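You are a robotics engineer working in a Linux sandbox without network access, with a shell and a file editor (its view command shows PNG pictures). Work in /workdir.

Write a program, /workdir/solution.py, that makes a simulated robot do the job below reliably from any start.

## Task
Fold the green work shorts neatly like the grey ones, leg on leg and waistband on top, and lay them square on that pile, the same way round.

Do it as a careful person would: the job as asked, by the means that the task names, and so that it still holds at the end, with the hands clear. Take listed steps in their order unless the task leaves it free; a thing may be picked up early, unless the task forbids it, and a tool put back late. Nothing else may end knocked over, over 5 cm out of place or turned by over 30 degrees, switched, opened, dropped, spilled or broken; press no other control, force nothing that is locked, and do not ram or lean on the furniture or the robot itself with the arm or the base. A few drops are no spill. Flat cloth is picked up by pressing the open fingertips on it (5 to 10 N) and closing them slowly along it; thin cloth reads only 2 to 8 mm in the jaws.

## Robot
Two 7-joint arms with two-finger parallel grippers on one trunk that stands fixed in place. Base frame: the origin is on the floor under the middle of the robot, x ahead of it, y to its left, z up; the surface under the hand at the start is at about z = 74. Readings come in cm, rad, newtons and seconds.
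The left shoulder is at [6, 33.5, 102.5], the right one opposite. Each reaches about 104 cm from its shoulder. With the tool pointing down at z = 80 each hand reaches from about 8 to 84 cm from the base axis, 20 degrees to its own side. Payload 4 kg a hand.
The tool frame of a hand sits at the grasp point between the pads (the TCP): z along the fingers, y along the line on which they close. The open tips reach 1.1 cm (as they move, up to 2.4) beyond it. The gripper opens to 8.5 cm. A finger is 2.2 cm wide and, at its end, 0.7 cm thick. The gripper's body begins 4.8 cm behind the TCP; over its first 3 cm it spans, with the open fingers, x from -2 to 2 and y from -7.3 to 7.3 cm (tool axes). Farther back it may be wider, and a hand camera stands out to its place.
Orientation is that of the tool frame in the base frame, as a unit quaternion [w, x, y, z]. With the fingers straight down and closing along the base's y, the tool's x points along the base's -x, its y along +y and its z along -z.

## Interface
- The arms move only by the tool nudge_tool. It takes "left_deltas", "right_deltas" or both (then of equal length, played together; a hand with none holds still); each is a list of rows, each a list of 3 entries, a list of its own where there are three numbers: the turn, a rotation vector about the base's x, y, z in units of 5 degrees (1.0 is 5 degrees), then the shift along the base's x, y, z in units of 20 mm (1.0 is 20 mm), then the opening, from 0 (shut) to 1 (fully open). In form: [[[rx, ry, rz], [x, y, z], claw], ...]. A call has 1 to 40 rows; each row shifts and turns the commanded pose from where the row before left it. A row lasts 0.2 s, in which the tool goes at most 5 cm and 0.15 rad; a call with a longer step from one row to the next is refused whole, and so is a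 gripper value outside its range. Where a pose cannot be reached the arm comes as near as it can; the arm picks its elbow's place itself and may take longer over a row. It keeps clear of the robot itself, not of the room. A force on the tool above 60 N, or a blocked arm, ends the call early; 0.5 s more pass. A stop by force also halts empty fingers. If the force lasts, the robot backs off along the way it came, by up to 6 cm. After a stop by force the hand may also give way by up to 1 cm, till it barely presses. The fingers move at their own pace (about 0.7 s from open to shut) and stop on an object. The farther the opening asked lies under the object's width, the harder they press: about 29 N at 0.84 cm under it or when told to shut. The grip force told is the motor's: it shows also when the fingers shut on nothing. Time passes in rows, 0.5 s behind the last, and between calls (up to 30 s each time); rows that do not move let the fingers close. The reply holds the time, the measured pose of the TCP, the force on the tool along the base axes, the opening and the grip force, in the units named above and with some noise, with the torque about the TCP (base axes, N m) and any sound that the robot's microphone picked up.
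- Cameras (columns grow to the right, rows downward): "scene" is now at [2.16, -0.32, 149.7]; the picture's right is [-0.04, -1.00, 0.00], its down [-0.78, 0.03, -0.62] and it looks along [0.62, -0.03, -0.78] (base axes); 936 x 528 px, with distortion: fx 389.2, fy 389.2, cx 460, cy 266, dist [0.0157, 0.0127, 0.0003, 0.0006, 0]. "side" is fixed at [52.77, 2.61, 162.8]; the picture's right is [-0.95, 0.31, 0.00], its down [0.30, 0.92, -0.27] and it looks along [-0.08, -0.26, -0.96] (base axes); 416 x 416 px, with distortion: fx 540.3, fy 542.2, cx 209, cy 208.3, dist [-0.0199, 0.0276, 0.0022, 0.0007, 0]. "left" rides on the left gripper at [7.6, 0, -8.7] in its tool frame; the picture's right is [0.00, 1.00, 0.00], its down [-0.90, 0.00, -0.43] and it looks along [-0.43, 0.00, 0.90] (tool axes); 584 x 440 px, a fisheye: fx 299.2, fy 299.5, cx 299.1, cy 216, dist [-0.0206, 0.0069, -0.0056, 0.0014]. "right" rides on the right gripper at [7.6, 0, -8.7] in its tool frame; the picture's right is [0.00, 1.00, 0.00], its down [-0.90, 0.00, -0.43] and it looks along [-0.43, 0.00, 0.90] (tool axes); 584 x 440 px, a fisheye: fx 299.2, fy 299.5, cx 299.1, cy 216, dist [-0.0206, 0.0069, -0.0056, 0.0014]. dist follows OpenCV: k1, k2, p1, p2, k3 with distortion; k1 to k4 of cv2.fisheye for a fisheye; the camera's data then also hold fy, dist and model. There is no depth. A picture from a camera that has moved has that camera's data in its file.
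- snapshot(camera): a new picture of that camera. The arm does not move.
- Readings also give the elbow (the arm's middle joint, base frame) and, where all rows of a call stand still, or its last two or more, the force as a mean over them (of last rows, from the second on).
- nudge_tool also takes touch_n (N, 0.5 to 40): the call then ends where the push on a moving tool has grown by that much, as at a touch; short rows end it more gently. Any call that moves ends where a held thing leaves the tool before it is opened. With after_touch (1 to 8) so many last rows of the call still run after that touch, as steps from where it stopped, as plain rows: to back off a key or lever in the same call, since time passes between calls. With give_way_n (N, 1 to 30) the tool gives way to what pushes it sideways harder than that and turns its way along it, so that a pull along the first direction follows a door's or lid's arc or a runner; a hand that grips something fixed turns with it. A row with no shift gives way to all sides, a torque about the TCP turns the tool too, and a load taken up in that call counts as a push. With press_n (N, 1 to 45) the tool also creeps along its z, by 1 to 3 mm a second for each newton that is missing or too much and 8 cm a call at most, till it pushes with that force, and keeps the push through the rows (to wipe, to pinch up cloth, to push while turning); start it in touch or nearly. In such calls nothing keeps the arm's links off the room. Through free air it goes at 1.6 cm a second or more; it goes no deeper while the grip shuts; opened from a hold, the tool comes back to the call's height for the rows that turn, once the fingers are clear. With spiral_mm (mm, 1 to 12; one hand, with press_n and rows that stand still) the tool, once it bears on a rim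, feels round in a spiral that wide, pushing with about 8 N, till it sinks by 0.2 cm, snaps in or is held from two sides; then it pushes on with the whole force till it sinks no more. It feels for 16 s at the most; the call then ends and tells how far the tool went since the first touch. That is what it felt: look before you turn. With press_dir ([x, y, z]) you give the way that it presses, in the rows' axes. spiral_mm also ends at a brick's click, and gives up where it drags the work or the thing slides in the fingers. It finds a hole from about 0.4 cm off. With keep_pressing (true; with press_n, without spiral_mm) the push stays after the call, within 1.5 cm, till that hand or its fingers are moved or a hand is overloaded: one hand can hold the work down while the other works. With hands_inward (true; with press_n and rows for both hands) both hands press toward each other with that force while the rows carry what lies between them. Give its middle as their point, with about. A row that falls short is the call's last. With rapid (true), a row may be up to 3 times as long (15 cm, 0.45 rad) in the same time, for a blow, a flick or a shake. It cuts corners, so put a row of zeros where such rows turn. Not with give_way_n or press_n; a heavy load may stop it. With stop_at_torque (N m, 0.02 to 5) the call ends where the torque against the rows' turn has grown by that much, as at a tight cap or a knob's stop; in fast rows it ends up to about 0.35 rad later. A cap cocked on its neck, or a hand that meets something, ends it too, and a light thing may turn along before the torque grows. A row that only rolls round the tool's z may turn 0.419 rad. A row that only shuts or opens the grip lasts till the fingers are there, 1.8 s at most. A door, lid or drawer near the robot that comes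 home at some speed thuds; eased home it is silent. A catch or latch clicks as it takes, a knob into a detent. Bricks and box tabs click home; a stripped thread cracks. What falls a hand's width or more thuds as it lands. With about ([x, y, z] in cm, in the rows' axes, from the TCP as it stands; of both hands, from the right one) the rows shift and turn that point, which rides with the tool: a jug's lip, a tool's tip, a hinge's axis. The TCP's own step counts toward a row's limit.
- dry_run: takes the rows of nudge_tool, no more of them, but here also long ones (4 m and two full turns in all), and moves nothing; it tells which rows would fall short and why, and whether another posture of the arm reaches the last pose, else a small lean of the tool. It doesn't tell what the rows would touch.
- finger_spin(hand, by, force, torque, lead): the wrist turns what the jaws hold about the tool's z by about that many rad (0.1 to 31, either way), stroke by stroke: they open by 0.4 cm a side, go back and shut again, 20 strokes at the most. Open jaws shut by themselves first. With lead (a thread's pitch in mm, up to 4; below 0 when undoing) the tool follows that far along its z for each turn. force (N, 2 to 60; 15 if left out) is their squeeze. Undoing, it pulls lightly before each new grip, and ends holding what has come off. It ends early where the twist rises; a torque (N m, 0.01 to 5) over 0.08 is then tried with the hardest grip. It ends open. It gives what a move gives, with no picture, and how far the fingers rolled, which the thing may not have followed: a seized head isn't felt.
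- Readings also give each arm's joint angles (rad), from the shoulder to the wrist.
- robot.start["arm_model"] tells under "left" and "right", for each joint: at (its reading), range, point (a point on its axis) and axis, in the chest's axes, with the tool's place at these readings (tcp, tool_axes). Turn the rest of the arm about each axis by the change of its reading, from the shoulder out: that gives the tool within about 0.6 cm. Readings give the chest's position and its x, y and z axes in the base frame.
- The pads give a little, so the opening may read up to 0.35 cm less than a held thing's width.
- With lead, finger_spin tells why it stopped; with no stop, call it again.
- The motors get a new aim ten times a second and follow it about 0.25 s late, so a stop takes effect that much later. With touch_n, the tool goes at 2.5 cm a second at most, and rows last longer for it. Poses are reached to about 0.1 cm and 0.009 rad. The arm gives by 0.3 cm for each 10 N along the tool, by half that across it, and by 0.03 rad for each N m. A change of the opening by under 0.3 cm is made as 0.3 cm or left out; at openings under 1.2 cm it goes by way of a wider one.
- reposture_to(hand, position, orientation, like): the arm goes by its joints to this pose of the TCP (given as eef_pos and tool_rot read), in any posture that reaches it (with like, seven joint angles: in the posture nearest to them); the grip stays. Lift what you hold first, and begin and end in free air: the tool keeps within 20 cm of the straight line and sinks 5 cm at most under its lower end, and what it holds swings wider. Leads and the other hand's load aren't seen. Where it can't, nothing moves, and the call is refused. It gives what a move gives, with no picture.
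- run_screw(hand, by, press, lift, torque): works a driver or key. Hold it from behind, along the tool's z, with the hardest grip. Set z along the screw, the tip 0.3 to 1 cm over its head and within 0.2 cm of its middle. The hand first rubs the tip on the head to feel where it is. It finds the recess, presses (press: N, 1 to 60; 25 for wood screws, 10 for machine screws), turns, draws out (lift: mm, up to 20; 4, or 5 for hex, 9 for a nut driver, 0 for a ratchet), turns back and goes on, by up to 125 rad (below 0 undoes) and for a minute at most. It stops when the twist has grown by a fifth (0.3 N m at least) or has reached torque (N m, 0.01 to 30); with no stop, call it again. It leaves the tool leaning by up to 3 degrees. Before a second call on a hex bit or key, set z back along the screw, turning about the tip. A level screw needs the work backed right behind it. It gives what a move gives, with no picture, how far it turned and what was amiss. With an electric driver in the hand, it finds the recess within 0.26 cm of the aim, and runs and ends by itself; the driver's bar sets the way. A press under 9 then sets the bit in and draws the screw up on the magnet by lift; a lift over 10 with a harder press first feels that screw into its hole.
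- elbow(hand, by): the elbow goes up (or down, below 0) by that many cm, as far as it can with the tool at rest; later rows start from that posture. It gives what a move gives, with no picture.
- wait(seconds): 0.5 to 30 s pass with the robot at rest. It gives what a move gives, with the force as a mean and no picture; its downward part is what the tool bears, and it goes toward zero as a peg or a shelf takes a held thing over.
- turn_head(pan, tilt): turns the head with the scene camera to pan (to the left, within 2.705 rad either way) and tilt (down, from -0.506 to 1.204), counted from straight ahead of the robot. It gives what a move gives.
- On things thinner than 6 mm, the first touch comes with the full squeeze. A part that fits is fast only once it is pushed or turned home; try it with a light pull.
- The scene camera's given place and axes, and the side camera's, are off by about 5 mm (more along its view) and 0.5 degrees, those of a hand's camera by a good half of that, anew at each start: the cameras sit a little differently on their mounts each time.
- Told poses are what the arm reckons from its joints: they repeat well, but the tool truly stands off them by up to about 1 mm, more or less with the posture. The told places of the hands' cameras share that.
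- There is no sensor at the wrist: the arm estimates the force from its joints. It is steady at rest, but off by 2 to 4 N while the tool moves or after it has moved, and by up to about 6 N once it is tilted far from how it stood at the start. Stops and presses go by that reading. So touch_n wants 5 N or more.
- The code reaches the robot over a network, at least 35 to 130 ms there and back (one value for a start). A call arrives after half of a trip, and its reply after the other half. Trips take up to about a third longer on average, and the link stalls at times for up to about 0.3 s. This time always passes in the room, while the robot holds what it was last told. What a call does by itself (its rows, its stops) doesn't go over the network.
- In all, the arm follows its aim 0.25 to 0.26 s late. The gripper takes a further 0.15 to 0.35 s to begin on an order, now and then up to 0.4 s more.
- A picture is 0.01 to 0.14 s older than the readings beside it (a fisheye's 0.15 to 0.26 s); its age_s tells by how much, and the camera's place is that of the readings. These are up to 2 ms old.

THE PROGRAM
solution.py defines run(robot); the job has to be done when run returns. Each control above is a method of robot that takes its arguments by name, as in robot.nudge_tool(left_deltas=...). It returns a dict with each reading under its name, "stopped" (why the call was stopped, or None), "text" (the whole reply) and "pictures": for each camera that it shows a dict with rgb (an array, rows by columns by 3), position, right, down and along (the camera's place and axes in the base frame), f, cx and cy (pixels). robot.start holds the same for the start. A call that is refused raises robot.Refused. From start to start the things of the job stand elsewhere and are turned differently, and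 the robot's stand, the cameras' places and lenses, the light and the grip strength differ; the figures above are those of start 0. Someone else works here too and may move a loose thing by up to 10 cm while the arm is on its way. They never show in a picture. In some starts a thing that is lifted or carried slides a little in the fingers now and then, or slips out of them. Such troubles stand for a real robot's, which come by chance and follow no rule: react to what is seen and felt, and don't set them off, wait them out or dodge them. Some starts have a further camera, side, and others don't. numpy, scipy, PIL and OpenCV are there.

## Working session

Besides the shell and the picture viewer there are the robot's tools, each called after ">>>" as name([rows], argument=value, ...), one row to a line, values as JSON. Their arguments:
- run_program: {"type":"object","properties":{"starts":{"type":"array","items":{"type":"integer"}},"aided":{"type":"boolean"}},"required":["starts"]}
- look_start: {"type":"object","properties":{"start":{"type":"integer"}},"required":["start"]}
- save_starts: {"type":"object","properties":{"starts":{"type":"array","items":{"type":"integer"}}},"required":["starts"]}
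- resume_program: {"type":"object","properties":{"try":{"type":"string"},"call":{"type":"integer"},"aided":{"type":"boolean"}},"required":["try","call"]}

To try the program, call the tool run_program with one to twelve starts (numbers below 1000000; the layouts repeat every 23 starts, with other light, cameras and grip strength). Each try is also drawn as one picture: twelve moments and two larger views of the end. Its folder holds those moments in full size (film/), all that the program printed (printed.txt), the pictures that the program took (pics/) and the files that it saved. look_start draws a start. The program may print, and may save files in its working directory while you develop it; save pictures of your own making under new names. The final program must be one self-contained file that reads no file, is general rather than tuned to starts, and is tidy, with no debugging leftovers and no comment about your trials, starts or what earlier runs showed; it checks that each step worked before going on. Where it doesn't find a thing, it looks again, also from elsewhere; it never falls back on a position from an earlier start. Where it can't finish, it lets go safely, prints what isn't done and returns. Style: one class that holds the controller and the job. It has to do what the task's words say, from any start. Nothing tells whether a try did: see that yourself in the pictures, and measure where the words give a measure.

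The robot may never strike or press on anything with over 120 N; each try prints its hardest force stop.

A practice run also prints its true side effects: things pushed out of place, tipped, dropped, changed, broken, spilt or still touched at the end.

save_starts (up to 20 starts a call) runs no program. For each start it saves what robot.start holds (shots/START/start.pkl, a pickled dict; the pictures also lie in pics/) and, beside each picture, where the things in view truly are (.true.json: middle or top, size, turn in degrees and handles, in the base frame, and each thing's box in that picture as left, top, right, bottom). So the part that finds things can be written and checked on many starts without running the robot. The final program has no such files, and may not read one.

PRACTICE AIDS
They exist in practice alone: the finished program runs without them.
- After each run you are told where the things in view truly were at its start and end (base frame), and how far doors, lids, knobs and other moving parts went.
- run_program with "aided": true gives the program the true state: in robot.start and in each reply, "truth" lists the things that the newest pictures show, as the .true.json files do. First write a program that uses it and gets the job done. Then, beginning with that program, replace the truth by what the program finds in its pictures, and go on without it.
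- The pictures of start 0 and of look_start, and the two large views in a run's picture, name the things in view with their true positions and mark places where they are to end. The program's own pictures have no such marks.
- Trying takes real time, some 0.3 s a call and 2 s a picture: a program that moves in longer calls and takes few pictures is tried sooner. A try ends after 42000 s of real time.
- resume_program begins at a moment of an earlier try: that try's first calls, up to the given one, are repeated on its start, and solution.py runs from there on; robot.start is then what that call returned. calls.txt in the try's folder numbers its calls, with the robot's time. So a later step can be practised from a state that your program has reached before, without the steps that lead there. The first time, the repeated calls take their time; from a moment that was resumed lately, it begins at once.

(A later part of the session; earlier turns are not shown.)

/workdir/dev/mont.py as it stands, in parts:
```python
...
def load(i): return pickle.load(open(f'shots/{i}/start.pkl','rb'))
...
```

View /workdir/out/m0.png

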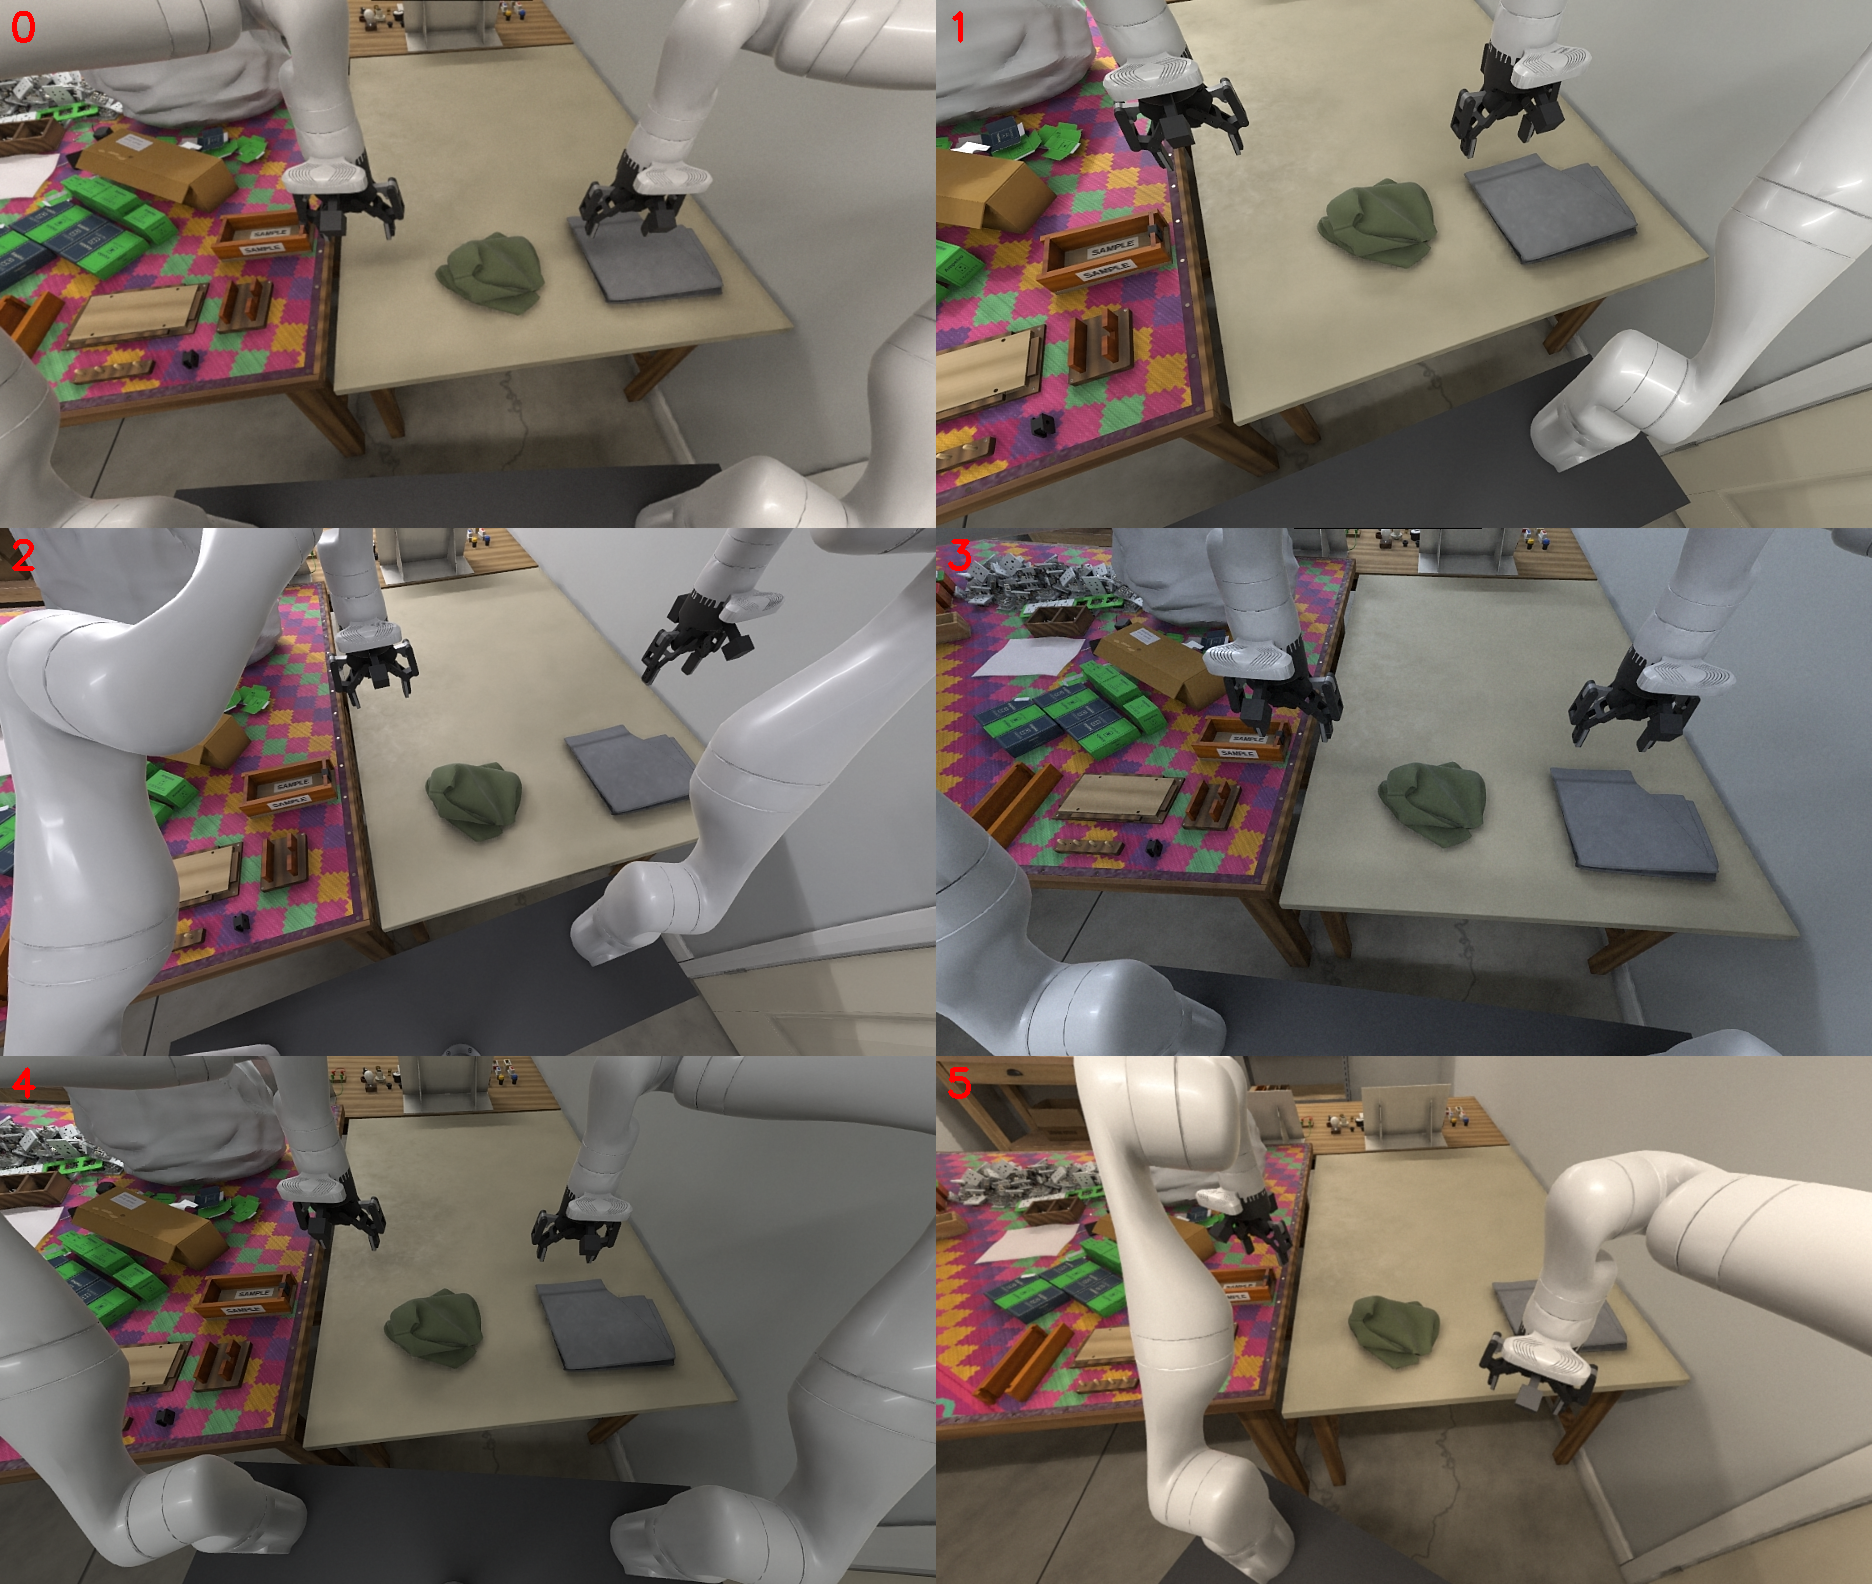

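View /workdir/out/m6.png

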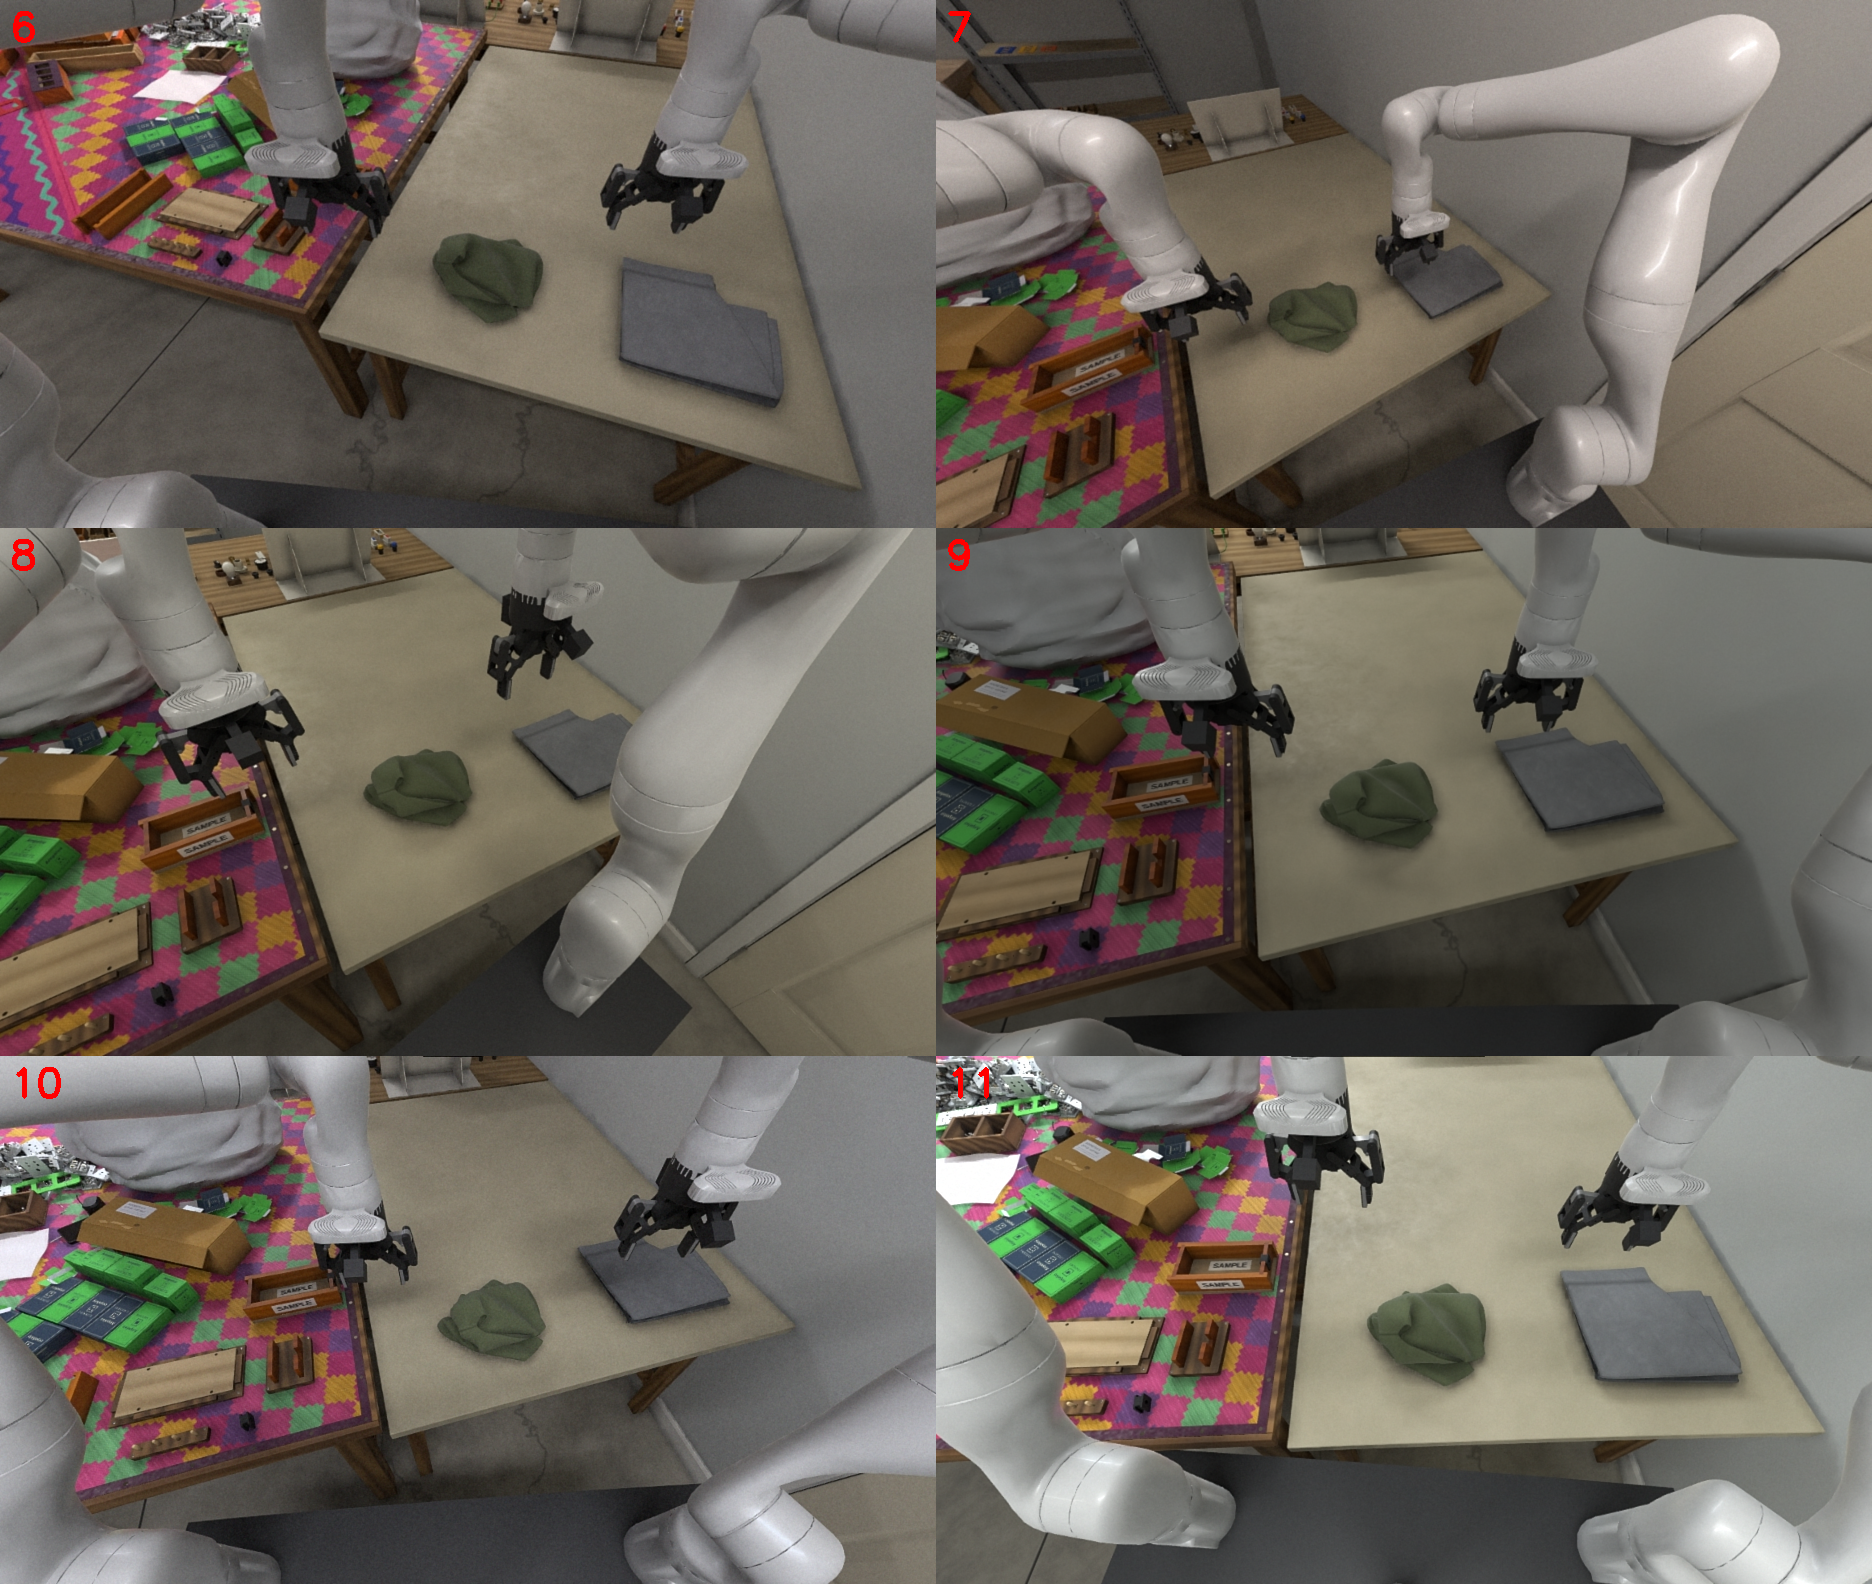

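View /workdir/out/m18.png

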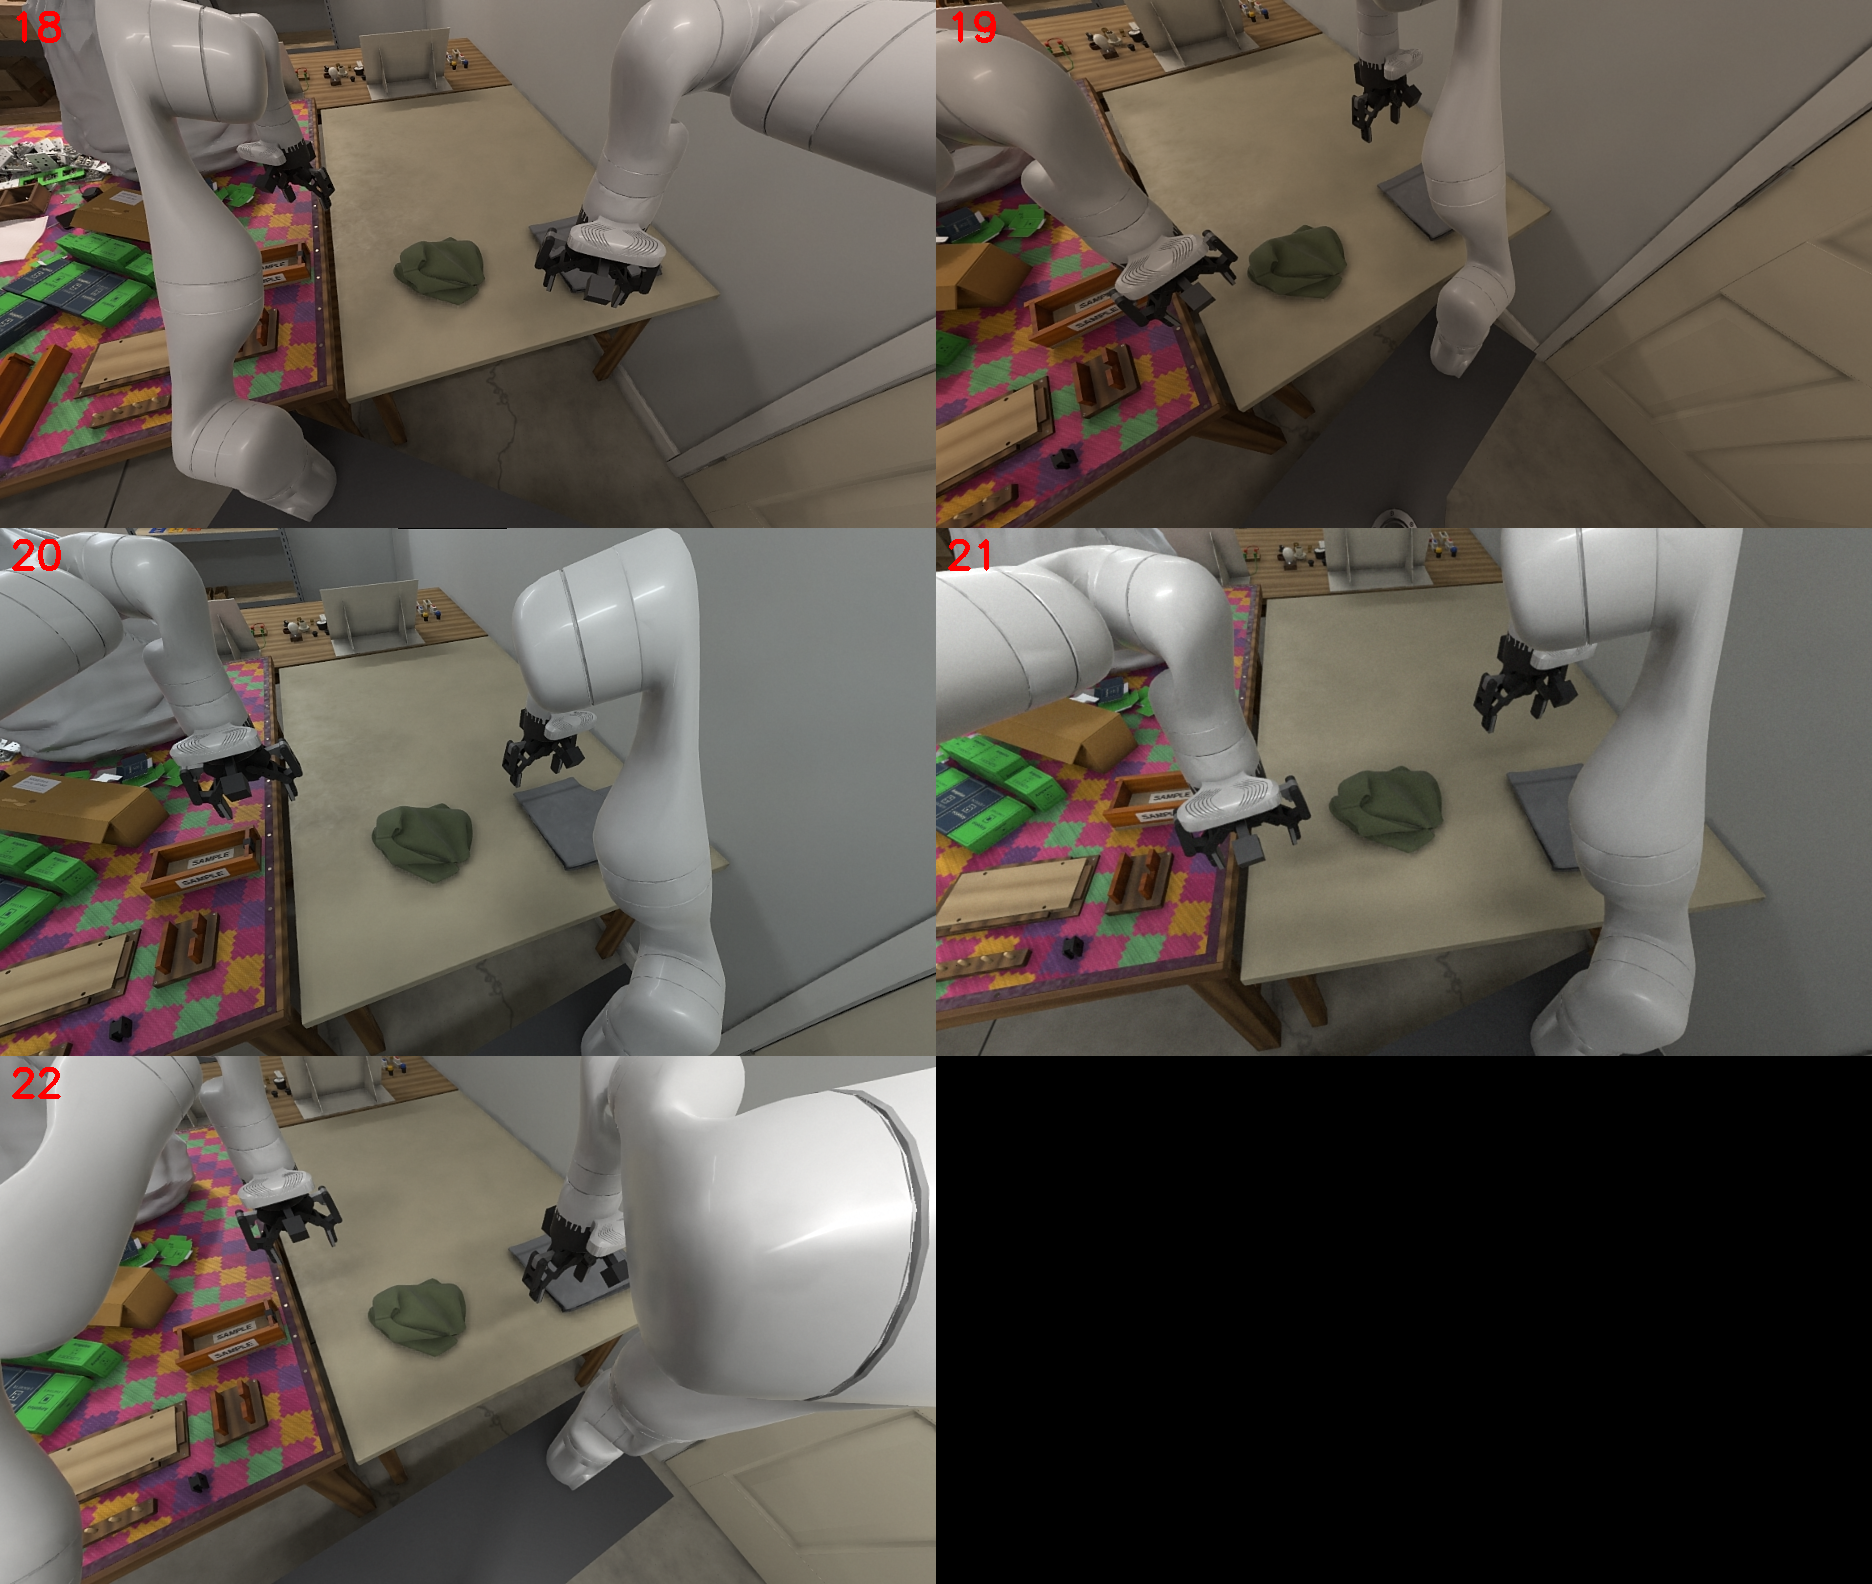

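```bash
cd /workdir; cat > dev/geo.py <<'E'
import numpy as np, cv2
def project(cam, P):
    P=np.asarray(P,float); d=P-np.asarray(cam['position'])
    x=d@np.asarray(cam['right']); y=d@np.asarray(cam['down']); z=d@np.asarray(cam['along'])
    k=list(cam.get('dist',[0]*5))
    if cam.get('model')=='fisheye':
        r=np.hypot(x,y); th=np.arctan2(r,z); t2=th*th
        s=th*(1+t2*(k[0]+t2*(k[1]+t2*(k[2]+t2*k[3]))))/np.maximum(r,1e-9)
        u,v=x*s,y*s
    else:
        z=np.maximum(z,1e-3); a,b=x/z,y/z; r2=a*a+b*b
        g=1+r2*(k[0]+r2*(k[1]+r2*k[4]))
        u=a*g+2*k[2]*a*b+k[3]*(r2+2*a*a); v=b*g+k[2]*(r2+2*b*b)+2*k[3]*a*b
    return np.stack([cam['cx']+cam['f']*u, cam['cy']+cam.get('fy',cam['f'])*v],-1)
def ortho(cam,x0,x1,y0,y1,z,res=0.15):
    xs=np.arange(x1,x0,-res); ys=np.arange(y1,y0,-res)
    X,Y=np.meshgrid(xs,ys,indexing='ij')
    uv=project(cam,np.stack([X,Y,np.full_like(X,z)],-1)).astype(np.float32)
    return cv2.remap(cam['rgb'],uv[...,0],uv[...,1],cv2.INTER_CUBIC)
E
cat > dev/a.py <<'E'
import pickle,sys,json; sys.path.insert(0,'dev')
from geo import *
L=lambda i: pickle.load(open(f'shots/{i}/start.pkl','rb'))
a=ortho(L(6)['pictures']['scene'],30,78,-68,-20,77.2,0.06)
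b=ortho(L(11)['pictures']['right'],27,75,-74,-26,77.2,0.06)
cv2.imwrite('out/a.png',np.clip(np.hstack([a,b])[:,:,::-1]*1.5,0,255))
for i in range(23):
    s=L(i)
    t=[t for t in json.load(open(f'shots/{i}/pics/000_scene.true.json'))['things'] if t['name']=='green shorts'][0]
    c=np.array(t['centre'])[:2]
    n=np.array(t['neck'])[:2]-c
    oc=np.array(t['own_corners'])[:,:2]-c
    print(i,np.round(np.degrees(np.arctan2(n[1],n[0]))),np.round(np.linalg.norm(n),1),np.round(np.linalg.norm(oc,axis=1),1), s['pictures']['scene']['position'], s['pictures']['scene']['f'], s['pictures']['left']['f'],s['pictures']['left']['rgb'].shape, s['pictures']['side']['position'],s['pictures']['side']['f'])
E
python3 dev/a.py
```

```text
0 -62.0 8.0 [ 4.9 11.5 13.9  9.7] [  2.16  -0.32 149.7 ] 389.2 299.2 (440, 584, 3) [ 52.77   2.61 162.8 ] 540.3
1 -78.0 8.0 [ 4.9 11.5 13.9  9.7] [  1.13  -2.5  148.97] 430.7 299.2 (440, 584, 3) [ 16.51 -15.39 159.23] 483.6
2 -101.0 7.9 [ 4.9 11.5 13.8  9.6] [  1.24  -2.39 149.07] 334.6 299.2 (440, 584, 3) [ 15.98 -23.89 168.86] 540.3
3 -71.0 7.9 [ 4.9 11.5 13.8  9.6] [  2.02   0.81 149.56] 394.9 299.2 (440, 584, 3) [ 66.05 -15.25 163.85] 482.8
4 -57.0 8.0 [ 4.9 11.6 13.9  9.7] [  1.74   0.33 149.17] 337.7 299.2 (440, 584, 3) [ 17.21  -0.54 161.8 ] 503.9
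5 -56.0 7.9 [ 4.9 11.5 13.8  9.6] [  1.77   3.76 150.44] 371.5 299.2 (440, 584, 3) [ 60.54  19.62 169.14] 486.2
6 -80.0 7.9 [ 4.8 11.6 13.9  9.7] [  2.25   0.66 149.86] 417.8 299.2 (440, 584, 3) [ 76.32  -2.03 163.57] 459.7
7 -81.0 8.0 [ 4.9 11.6 13.9  9.7] [  2.23  -3.14 150.74] 323.7 299.2 (440, 584, 3) [ 57.58   5.3  160.29] 540.3
8 -91.0 7.9 [ 4.9 11.6 13.9  9.6] [  0.74  -4.83 149.98] 410.7 299.2 (440, 584, 3) [ 60.82 -14.74 163.63] 540.3
9 -55.0 8.0 [ 4.9 11.6 13.9  9.7] [  2.09  -0.15 149.6 ] 414.5 299.2 (440, 584, 3) [ 32.     1.95 162.96] 540.3
10 -56.0 7.9 [ 4.8 11.5 13.9  9.7] [  1.88  -0.58 149.36] 374.1 299.2 (440, 584, 3) [ 60.48 -13.02 166.36] 540.3
11 -68.0 7.9 [ 4.9 11.6 13.8  9.6] [  1.34   0.6  148.76] 397.4 299.2 (440, 584, 3) [ 35.97 -17.08 166.68] 540.3
12 -58.0 7.9 [ 4.9 11.5 13.9  9.7] [  2.14   0.3  149.67] 373.1 299.2 (440, 584, 3) [ 32.01   6.9  161.09] 540.3
13 -79.0 7.9 [ 4.8 11.5 13.9  9.7] [  1.25   1.64 148.84] 370.2 299.2 (440, 584, 3) [ 78.53   4.4  191.47] 540.3
14 -78.0 8.0 [ 4.9 11.6 13.9  9.6] [  0.65  -2.59 148.56] 396.5 299.2 (440, 584, 3) [ 14.93  -7.85 163.63] 533.5
15 -91.0 8.0 [ 4.9 11.6 13.9  9.6] [ 2.090e+00 -1.000e-01  1.496e+02] 378.3 299.2 (440, 584, 3) [ 28.37   6.48 160.39] 540.3
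16 -57.0 8.0 [ 4.8 11.6 13.9  9.7] [  0.4    4.66 149.47] 338.2 299.2 (440, 584, 3) [ 27.8    9.1  164.53] 463.8
17 -61.0 7.9 [ 4.9 11.6 13.9  9.7] [  1.65   3.23 149.94] 340.9 299.2 (440, 584, 3) [ 69.82   9.34 160.49] 499.8
18 -42.0 7.9 [ 4.8 11.5 13.9  9.7] [  2.11   2.58 150.21] 351.9 299.2 (440, 584, 3) [ 82.35  35.68 201.72] 540.3
19 -96.0 7.9 [ 4.8 11.5 13.9  9.7] [ -0.82  -5.42 149.04] 329.6 299.2 (440, 584, 3) [ 78.28 -34.54 194.37] 540.3
20 -96.0 8.0 [ 4.9 11.6 13.9  9.6] [  1.98  -3.72 150.75] 381.6 299.2 (440, 584, 3) [ 61.75 -21.47 165.8 ] 540.3
21 -86.0 7.9 [ 4.9 11.5 13.9  9.6] [  1.81  -3.15 150.09] 431.8 299.2 (440, 584, 3) [ 70.   -14.18 160.05] 442.3
22 -93.0 7.9 [ 4.9 11.6 13.8  9.7] [  0.86  -3.81 149.35] 354.7 299.2 (440, 584, 3) [ 30.53 -23.76 163.36] 540.3[ WARN:0@0.241] global loadsave.cpp:1063 imwrite_ Unsupported depth image for selected encoder is fallbacked to CV_8U.
```

View /workdir/out/a.png

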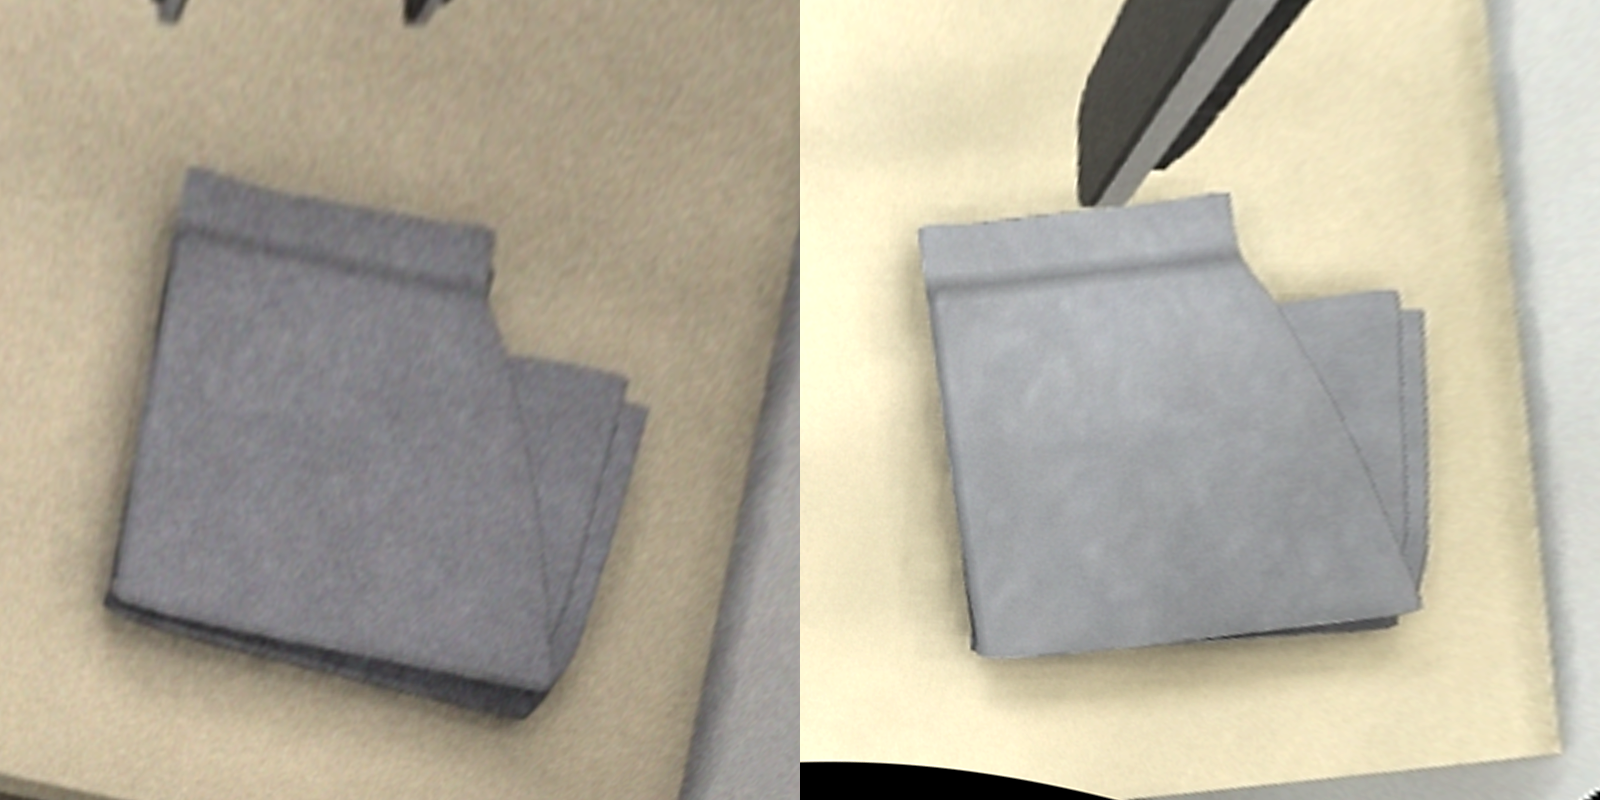

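```bash
cd /workdir; cat > dev/lib.py <<'E'
import numpy as np, cv2, time, pickle, json
from scipy.spatial.transform import Rotation as Rot
DOWN=Rot.from_quat([0,1,0,0])
def quat(q): return Rot.from_quat([q[1],q[2],q[3],q[0]])
def tool(yaw=0,tilt=0,tdir=0):
    """fingers down, turned by yaw (deg) about z, then tips leaning toward direction tdir by tilt"""
    a=np.radians(tdir)
    return Rot.from_rotvec(np.radians(tilt)*np.array([np.sin(a),-np.cos(a),0]))*Rot.from_euler('z',yaw,degrees=True)*DOWN
class C:
    def __init__(s,robot):
        s.r=robot; s.st=robot.start; s.n=0
        s.claw={h:(1.0 if s.st[h+'_finger_gap']>8 else 0.0 if s.st[h+'_grip_force']>5 else s.st[h+'_finger_gap']/8.5) for h in('left','right')}
        s.t0=time.time()
    def pos(s,h): return np.array(s.st[h+'_eef_pos'],float)
    def rot(s,h): return quat(s.st[h+'_tool_rot'])
    def log(s,tag):
        st=s.st
        print(f"[{tag}] t={st['clock']} real={time.time()-s.t0:.0f} stop={st['stopped']}",*[f"\n    {h[0]} {st[h+'_eef_pos']} F{st[h+'_wrist_force']} gap {st[h+'_finger_gap']} g {st[h+'_grip_force']}" for h in('left','right')])
    def truth(s,st=None):
        for t in (st or s.st).get('truth',[]) or []:
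            if t['name']=='green shorts': return t
    def nudge(s,tag='',**k):
        s.st=s.r.nudge_tool(**k); s.log(tag); return s.st
    def move(s,tag='',step=4.0,rstep=0.14,n=None,extra=0,**k):
        """left=/right= : (pos, rot, claw)"""
        g={h:k.pop(h) for h in('left','right') if h in k}
        D={}
        for h,(p,R,c) in g.items():
            dp=(np.array(p,float)-s.pos(h)) if p is not None else np.zeros(3)
            dr=(R*s.rot(h).inv()).as_rotvec() if R is not None else np.zeros(3)
            D[h]=(dp,dr,s.claw[h] if c is None else c)
        n=n or max(1,int(np.ceil(max(max(np.linalg.norm(a)/step,np.linalg.norm(b)/rstep) for a,b,_ in D.values()))))
        rows={}
        for h,(dp,dr,c) in D.items():
            cs=np.linspace(s.claw[h],c,n+1)[1:]
            rows[h+'_deltas']=[[list(np.degrees(dr)/5/n),list(dp/2/n),float(cc)] for cc in cs]+[[[0,0,0],[0,0,0],float(c)]]*extra
            s.claw[h]=c
        N=n+extra
        for i in range(0,N,40):
            s.nudge(tag,**{a:b[i:i+40] for a,b in rows.items()},**k)
            if s.st['stopped']: break
        return s.st
    def snap(s,cam,tag=None):
        r=s.r.snapshot(camera=cam); p=r['pictures'][cam]
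        if 'left_eef_pos' in r: s.st=r
        print('snap',cam,tag,'real',round(time.time()-s.t0),s.truth(r))
        return p
E
cat > dev/e1.py <<'E'
def run(robot):
    c=C(robot)
    t=c.truth(); print(t)
    g=np.array(t['centre'])
    c.move('over',left=([g[0],g[1],100],tool(),1),right=([58,-49,105],tool(),1))
    print(c.st['text']); print(c.st.keys(), c.st.get('pictures',{}).keys())
    c.snap('left'); c.snap('right')
    c.move('down',left=([g[0],g[1],79],tool(),1),step=3)
    c.move('shut',left=(None,None,0),n=4,extra=2)
    c.snap('left'); c.snap('scene')
    c.move('up',left=([g[0],g[1],135],tool(),0),step=4,extra=3)
    c.snap('scene'); c.snap('left'); c.snap('side')
    print(c.st['text'])
E
cat > dev/mk.sh <<'E'
#!/bin/bash
cd /workdir; cat dev/lib.py dev/geo.py dev/$1.py > solution.py
E
chmod +x dev/mk.sh; dev/mk.sh e1
```

```text
(no output)
```

>>> run_program(starts=[0], aided=true)

```text
start 0: the program ran to its end; ended at 12 s after 11 calls; force stops 0; side effects: ws shorts is still touched; picture: runs/004_start0/film.png
truly, at the start (base frame, cm): green shorts middle [58.8, -9.6, 77.3], its own corners (two of the hem, then the upper outer ends) [[53.9, -9.7, 74.1], [57.1, -21.0, 74.1], [68.1, -19.9, 74.4], [67.2, -4.8, 74.3]], the middle of its top edge [62.6, -16.6, 74.1], 19% lying open; notched end middle [48.2, 39.4, 82.5], turned -84.0 degrees; folded grey shorts middle [64.0, -49.4, 76.4], turned -83.0 degrees; folded grey shorts middle [62.3, -51.0, 74.8], turned -85.0 degrees; plain end middle [47.7, 44.2, 82.5], turned -84.0 degrees; sample box middle [66.5, 41.8, 82.6], turned -84.0 degrees
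truly, at the end (base frame, cm): green shorts middle [58.5, -9.5, 91.1], its own corners (two of the hem, then the upper outer ends) [[53.8, -9.7, 74.1], [58.1, -17.0, 84.4], [64.6, -14.2, 85.0], [61.8, -8.2, 80.0]], the middle of its top edge [61.8, -13.8, 89.5], 11% lying open; folded grey shorts middle [64.0, -49.4, 76.4], turned -83.0 degrees; folded grey shorts middle [62.3, -51.0, 74.8], turned -85.0 degrees
lies_open': 0.18, 'neck': [62.8, -16.5, 74.2]}
snap scene None real 71 {'name': 'green shorts', 'centre': [59.0, -9.8, 76.2], 'corners': [[72.5, -13.3, 75.0], [59.6, 3.0, 74.2], [47.1, -15.7, 74.3], [57.3, -22.5, 74.2]], 'top_z': 82.0, 'own_corners': [[53.9, -9.7, 74.1], [57.2, -21.0, 74.1], [68.0, -20.3, 74.4], [67.2, -4.7, 74.3]], 'lies_open': 0.18, 'neck': [62.8, -16.5, 74.2]}
[up] t=11.9 real=97 stop=None 
    l [58.62, -9.54, 100.08] F[0.0, 1.1, -4.4] gap 1.44 g 21.8 
    r [58.01, -48.99, 104.99] F[0.9, -0.3, -0.6] gap 8.52 g 0.1
snap scene None real 98 {'name': 'green shorts', 'centre': [58.5, -9.7, 91.1], 'corners': [[70.0, -9.0, 87.5], [58.9, -0.6, 79.8], [48.4, -13.2, 79.6], [58.1, -19.1, 85.5]], 'top_z': 102.5, 'own_corners': [[53.8, -9.7, 74.1], [57.9, -17.8, 84.9], [64.5, -14.8, 85.2], [61.5, -8.9, 79.9]], 'lies_open': 0.12, 'neck': [61.7, -14.1, 89.7]}
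snap left None real 100 {'name': 'green shorts', 'centre': [58.5, -9.6, 91.1], 'corners': [[70.0, -8.8, 87.6], [58.9, -0.5, 79.8], [48.3, -13.1, 79.6], [58.3, -18.9, 85.3]], 'top_z': 102.5, 'own_corners': [[53.8, -9.7, 74.1], [58.1, -17.6, 84.7], [64.6, -14.6, 85.1], [61.6, -8.6, 80.0]], 'lies_open': 0.12, 'neck': [61.8, -14.0, 89.6]}
snap side None real 101 {'name': 'green shorts', 'centre': [58.5, -9.5, 91.1], 'corners': [[70.0, -8.5, 87.6], [58.8, -0.4, 79.8], [48.4, -13.1, 79.6], [58.3, -18.5, 85.0]], 'top_z': 102.5, 'own_corners': [[53.8, -9.7, 74.1], [58.1, -17.2, 84.5], [64.6, -14.3, 85.0], [61.8, -8.2, 80.0]], 'lies_open': 0.12, 'neck': [61.8, -13.8, 89.5]}
clock: 11.9
left_eef_pos: [58.62, -9.54, 100.08]
left_tool_rot: [0.001, 0.001, 1.0, 0.003]
left_wrist_force: [0.0, 1.1, -4.4]
left_moment: [-0.27, 0.15, 0.07]
left_finger_gap: 1.44
left_grip_force: 21.8
left_joint angles: [0.679, 1.171, -0.417, 0.021, 0.421, 1.955, 2.459]
left_elbow: [36.51, 9.2, 119.11]
left hand out of reach, approached as far as the arm can: row 6 (row 6: joint 4 at its end (1 is at the shoulder); short by 2.6 cm and 0.0 rad)
right_eef_pos: [58.01, -48.99, 104.99]
right_tool_rot: [0.0, 0.0, 1.0, 0.001]
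right_wrist_force: [0.9, -0.3, -0.6]
right_moment: [-0.08, 0.16, 0.0]
right_finger_gap: 8.52
right_grip_force: 0.1
right_joint angles: [-0.784, 0.899, -1.382, 1.019, 0.902, 1.773, 2.901]
right_elbow: [28.3, -56.72, 129.1]
left joints allow a turn about the tool's z of: [0.524, -5.411]
chest position: [0.01, -0.0, 102.48]
chest axes: [[1.0, 0.0, 0.0], [0.0, 1.0, 0.0], [0.0, 0.0, 1.0]]
head pan, tilt: [-0.042, 0.901]
```

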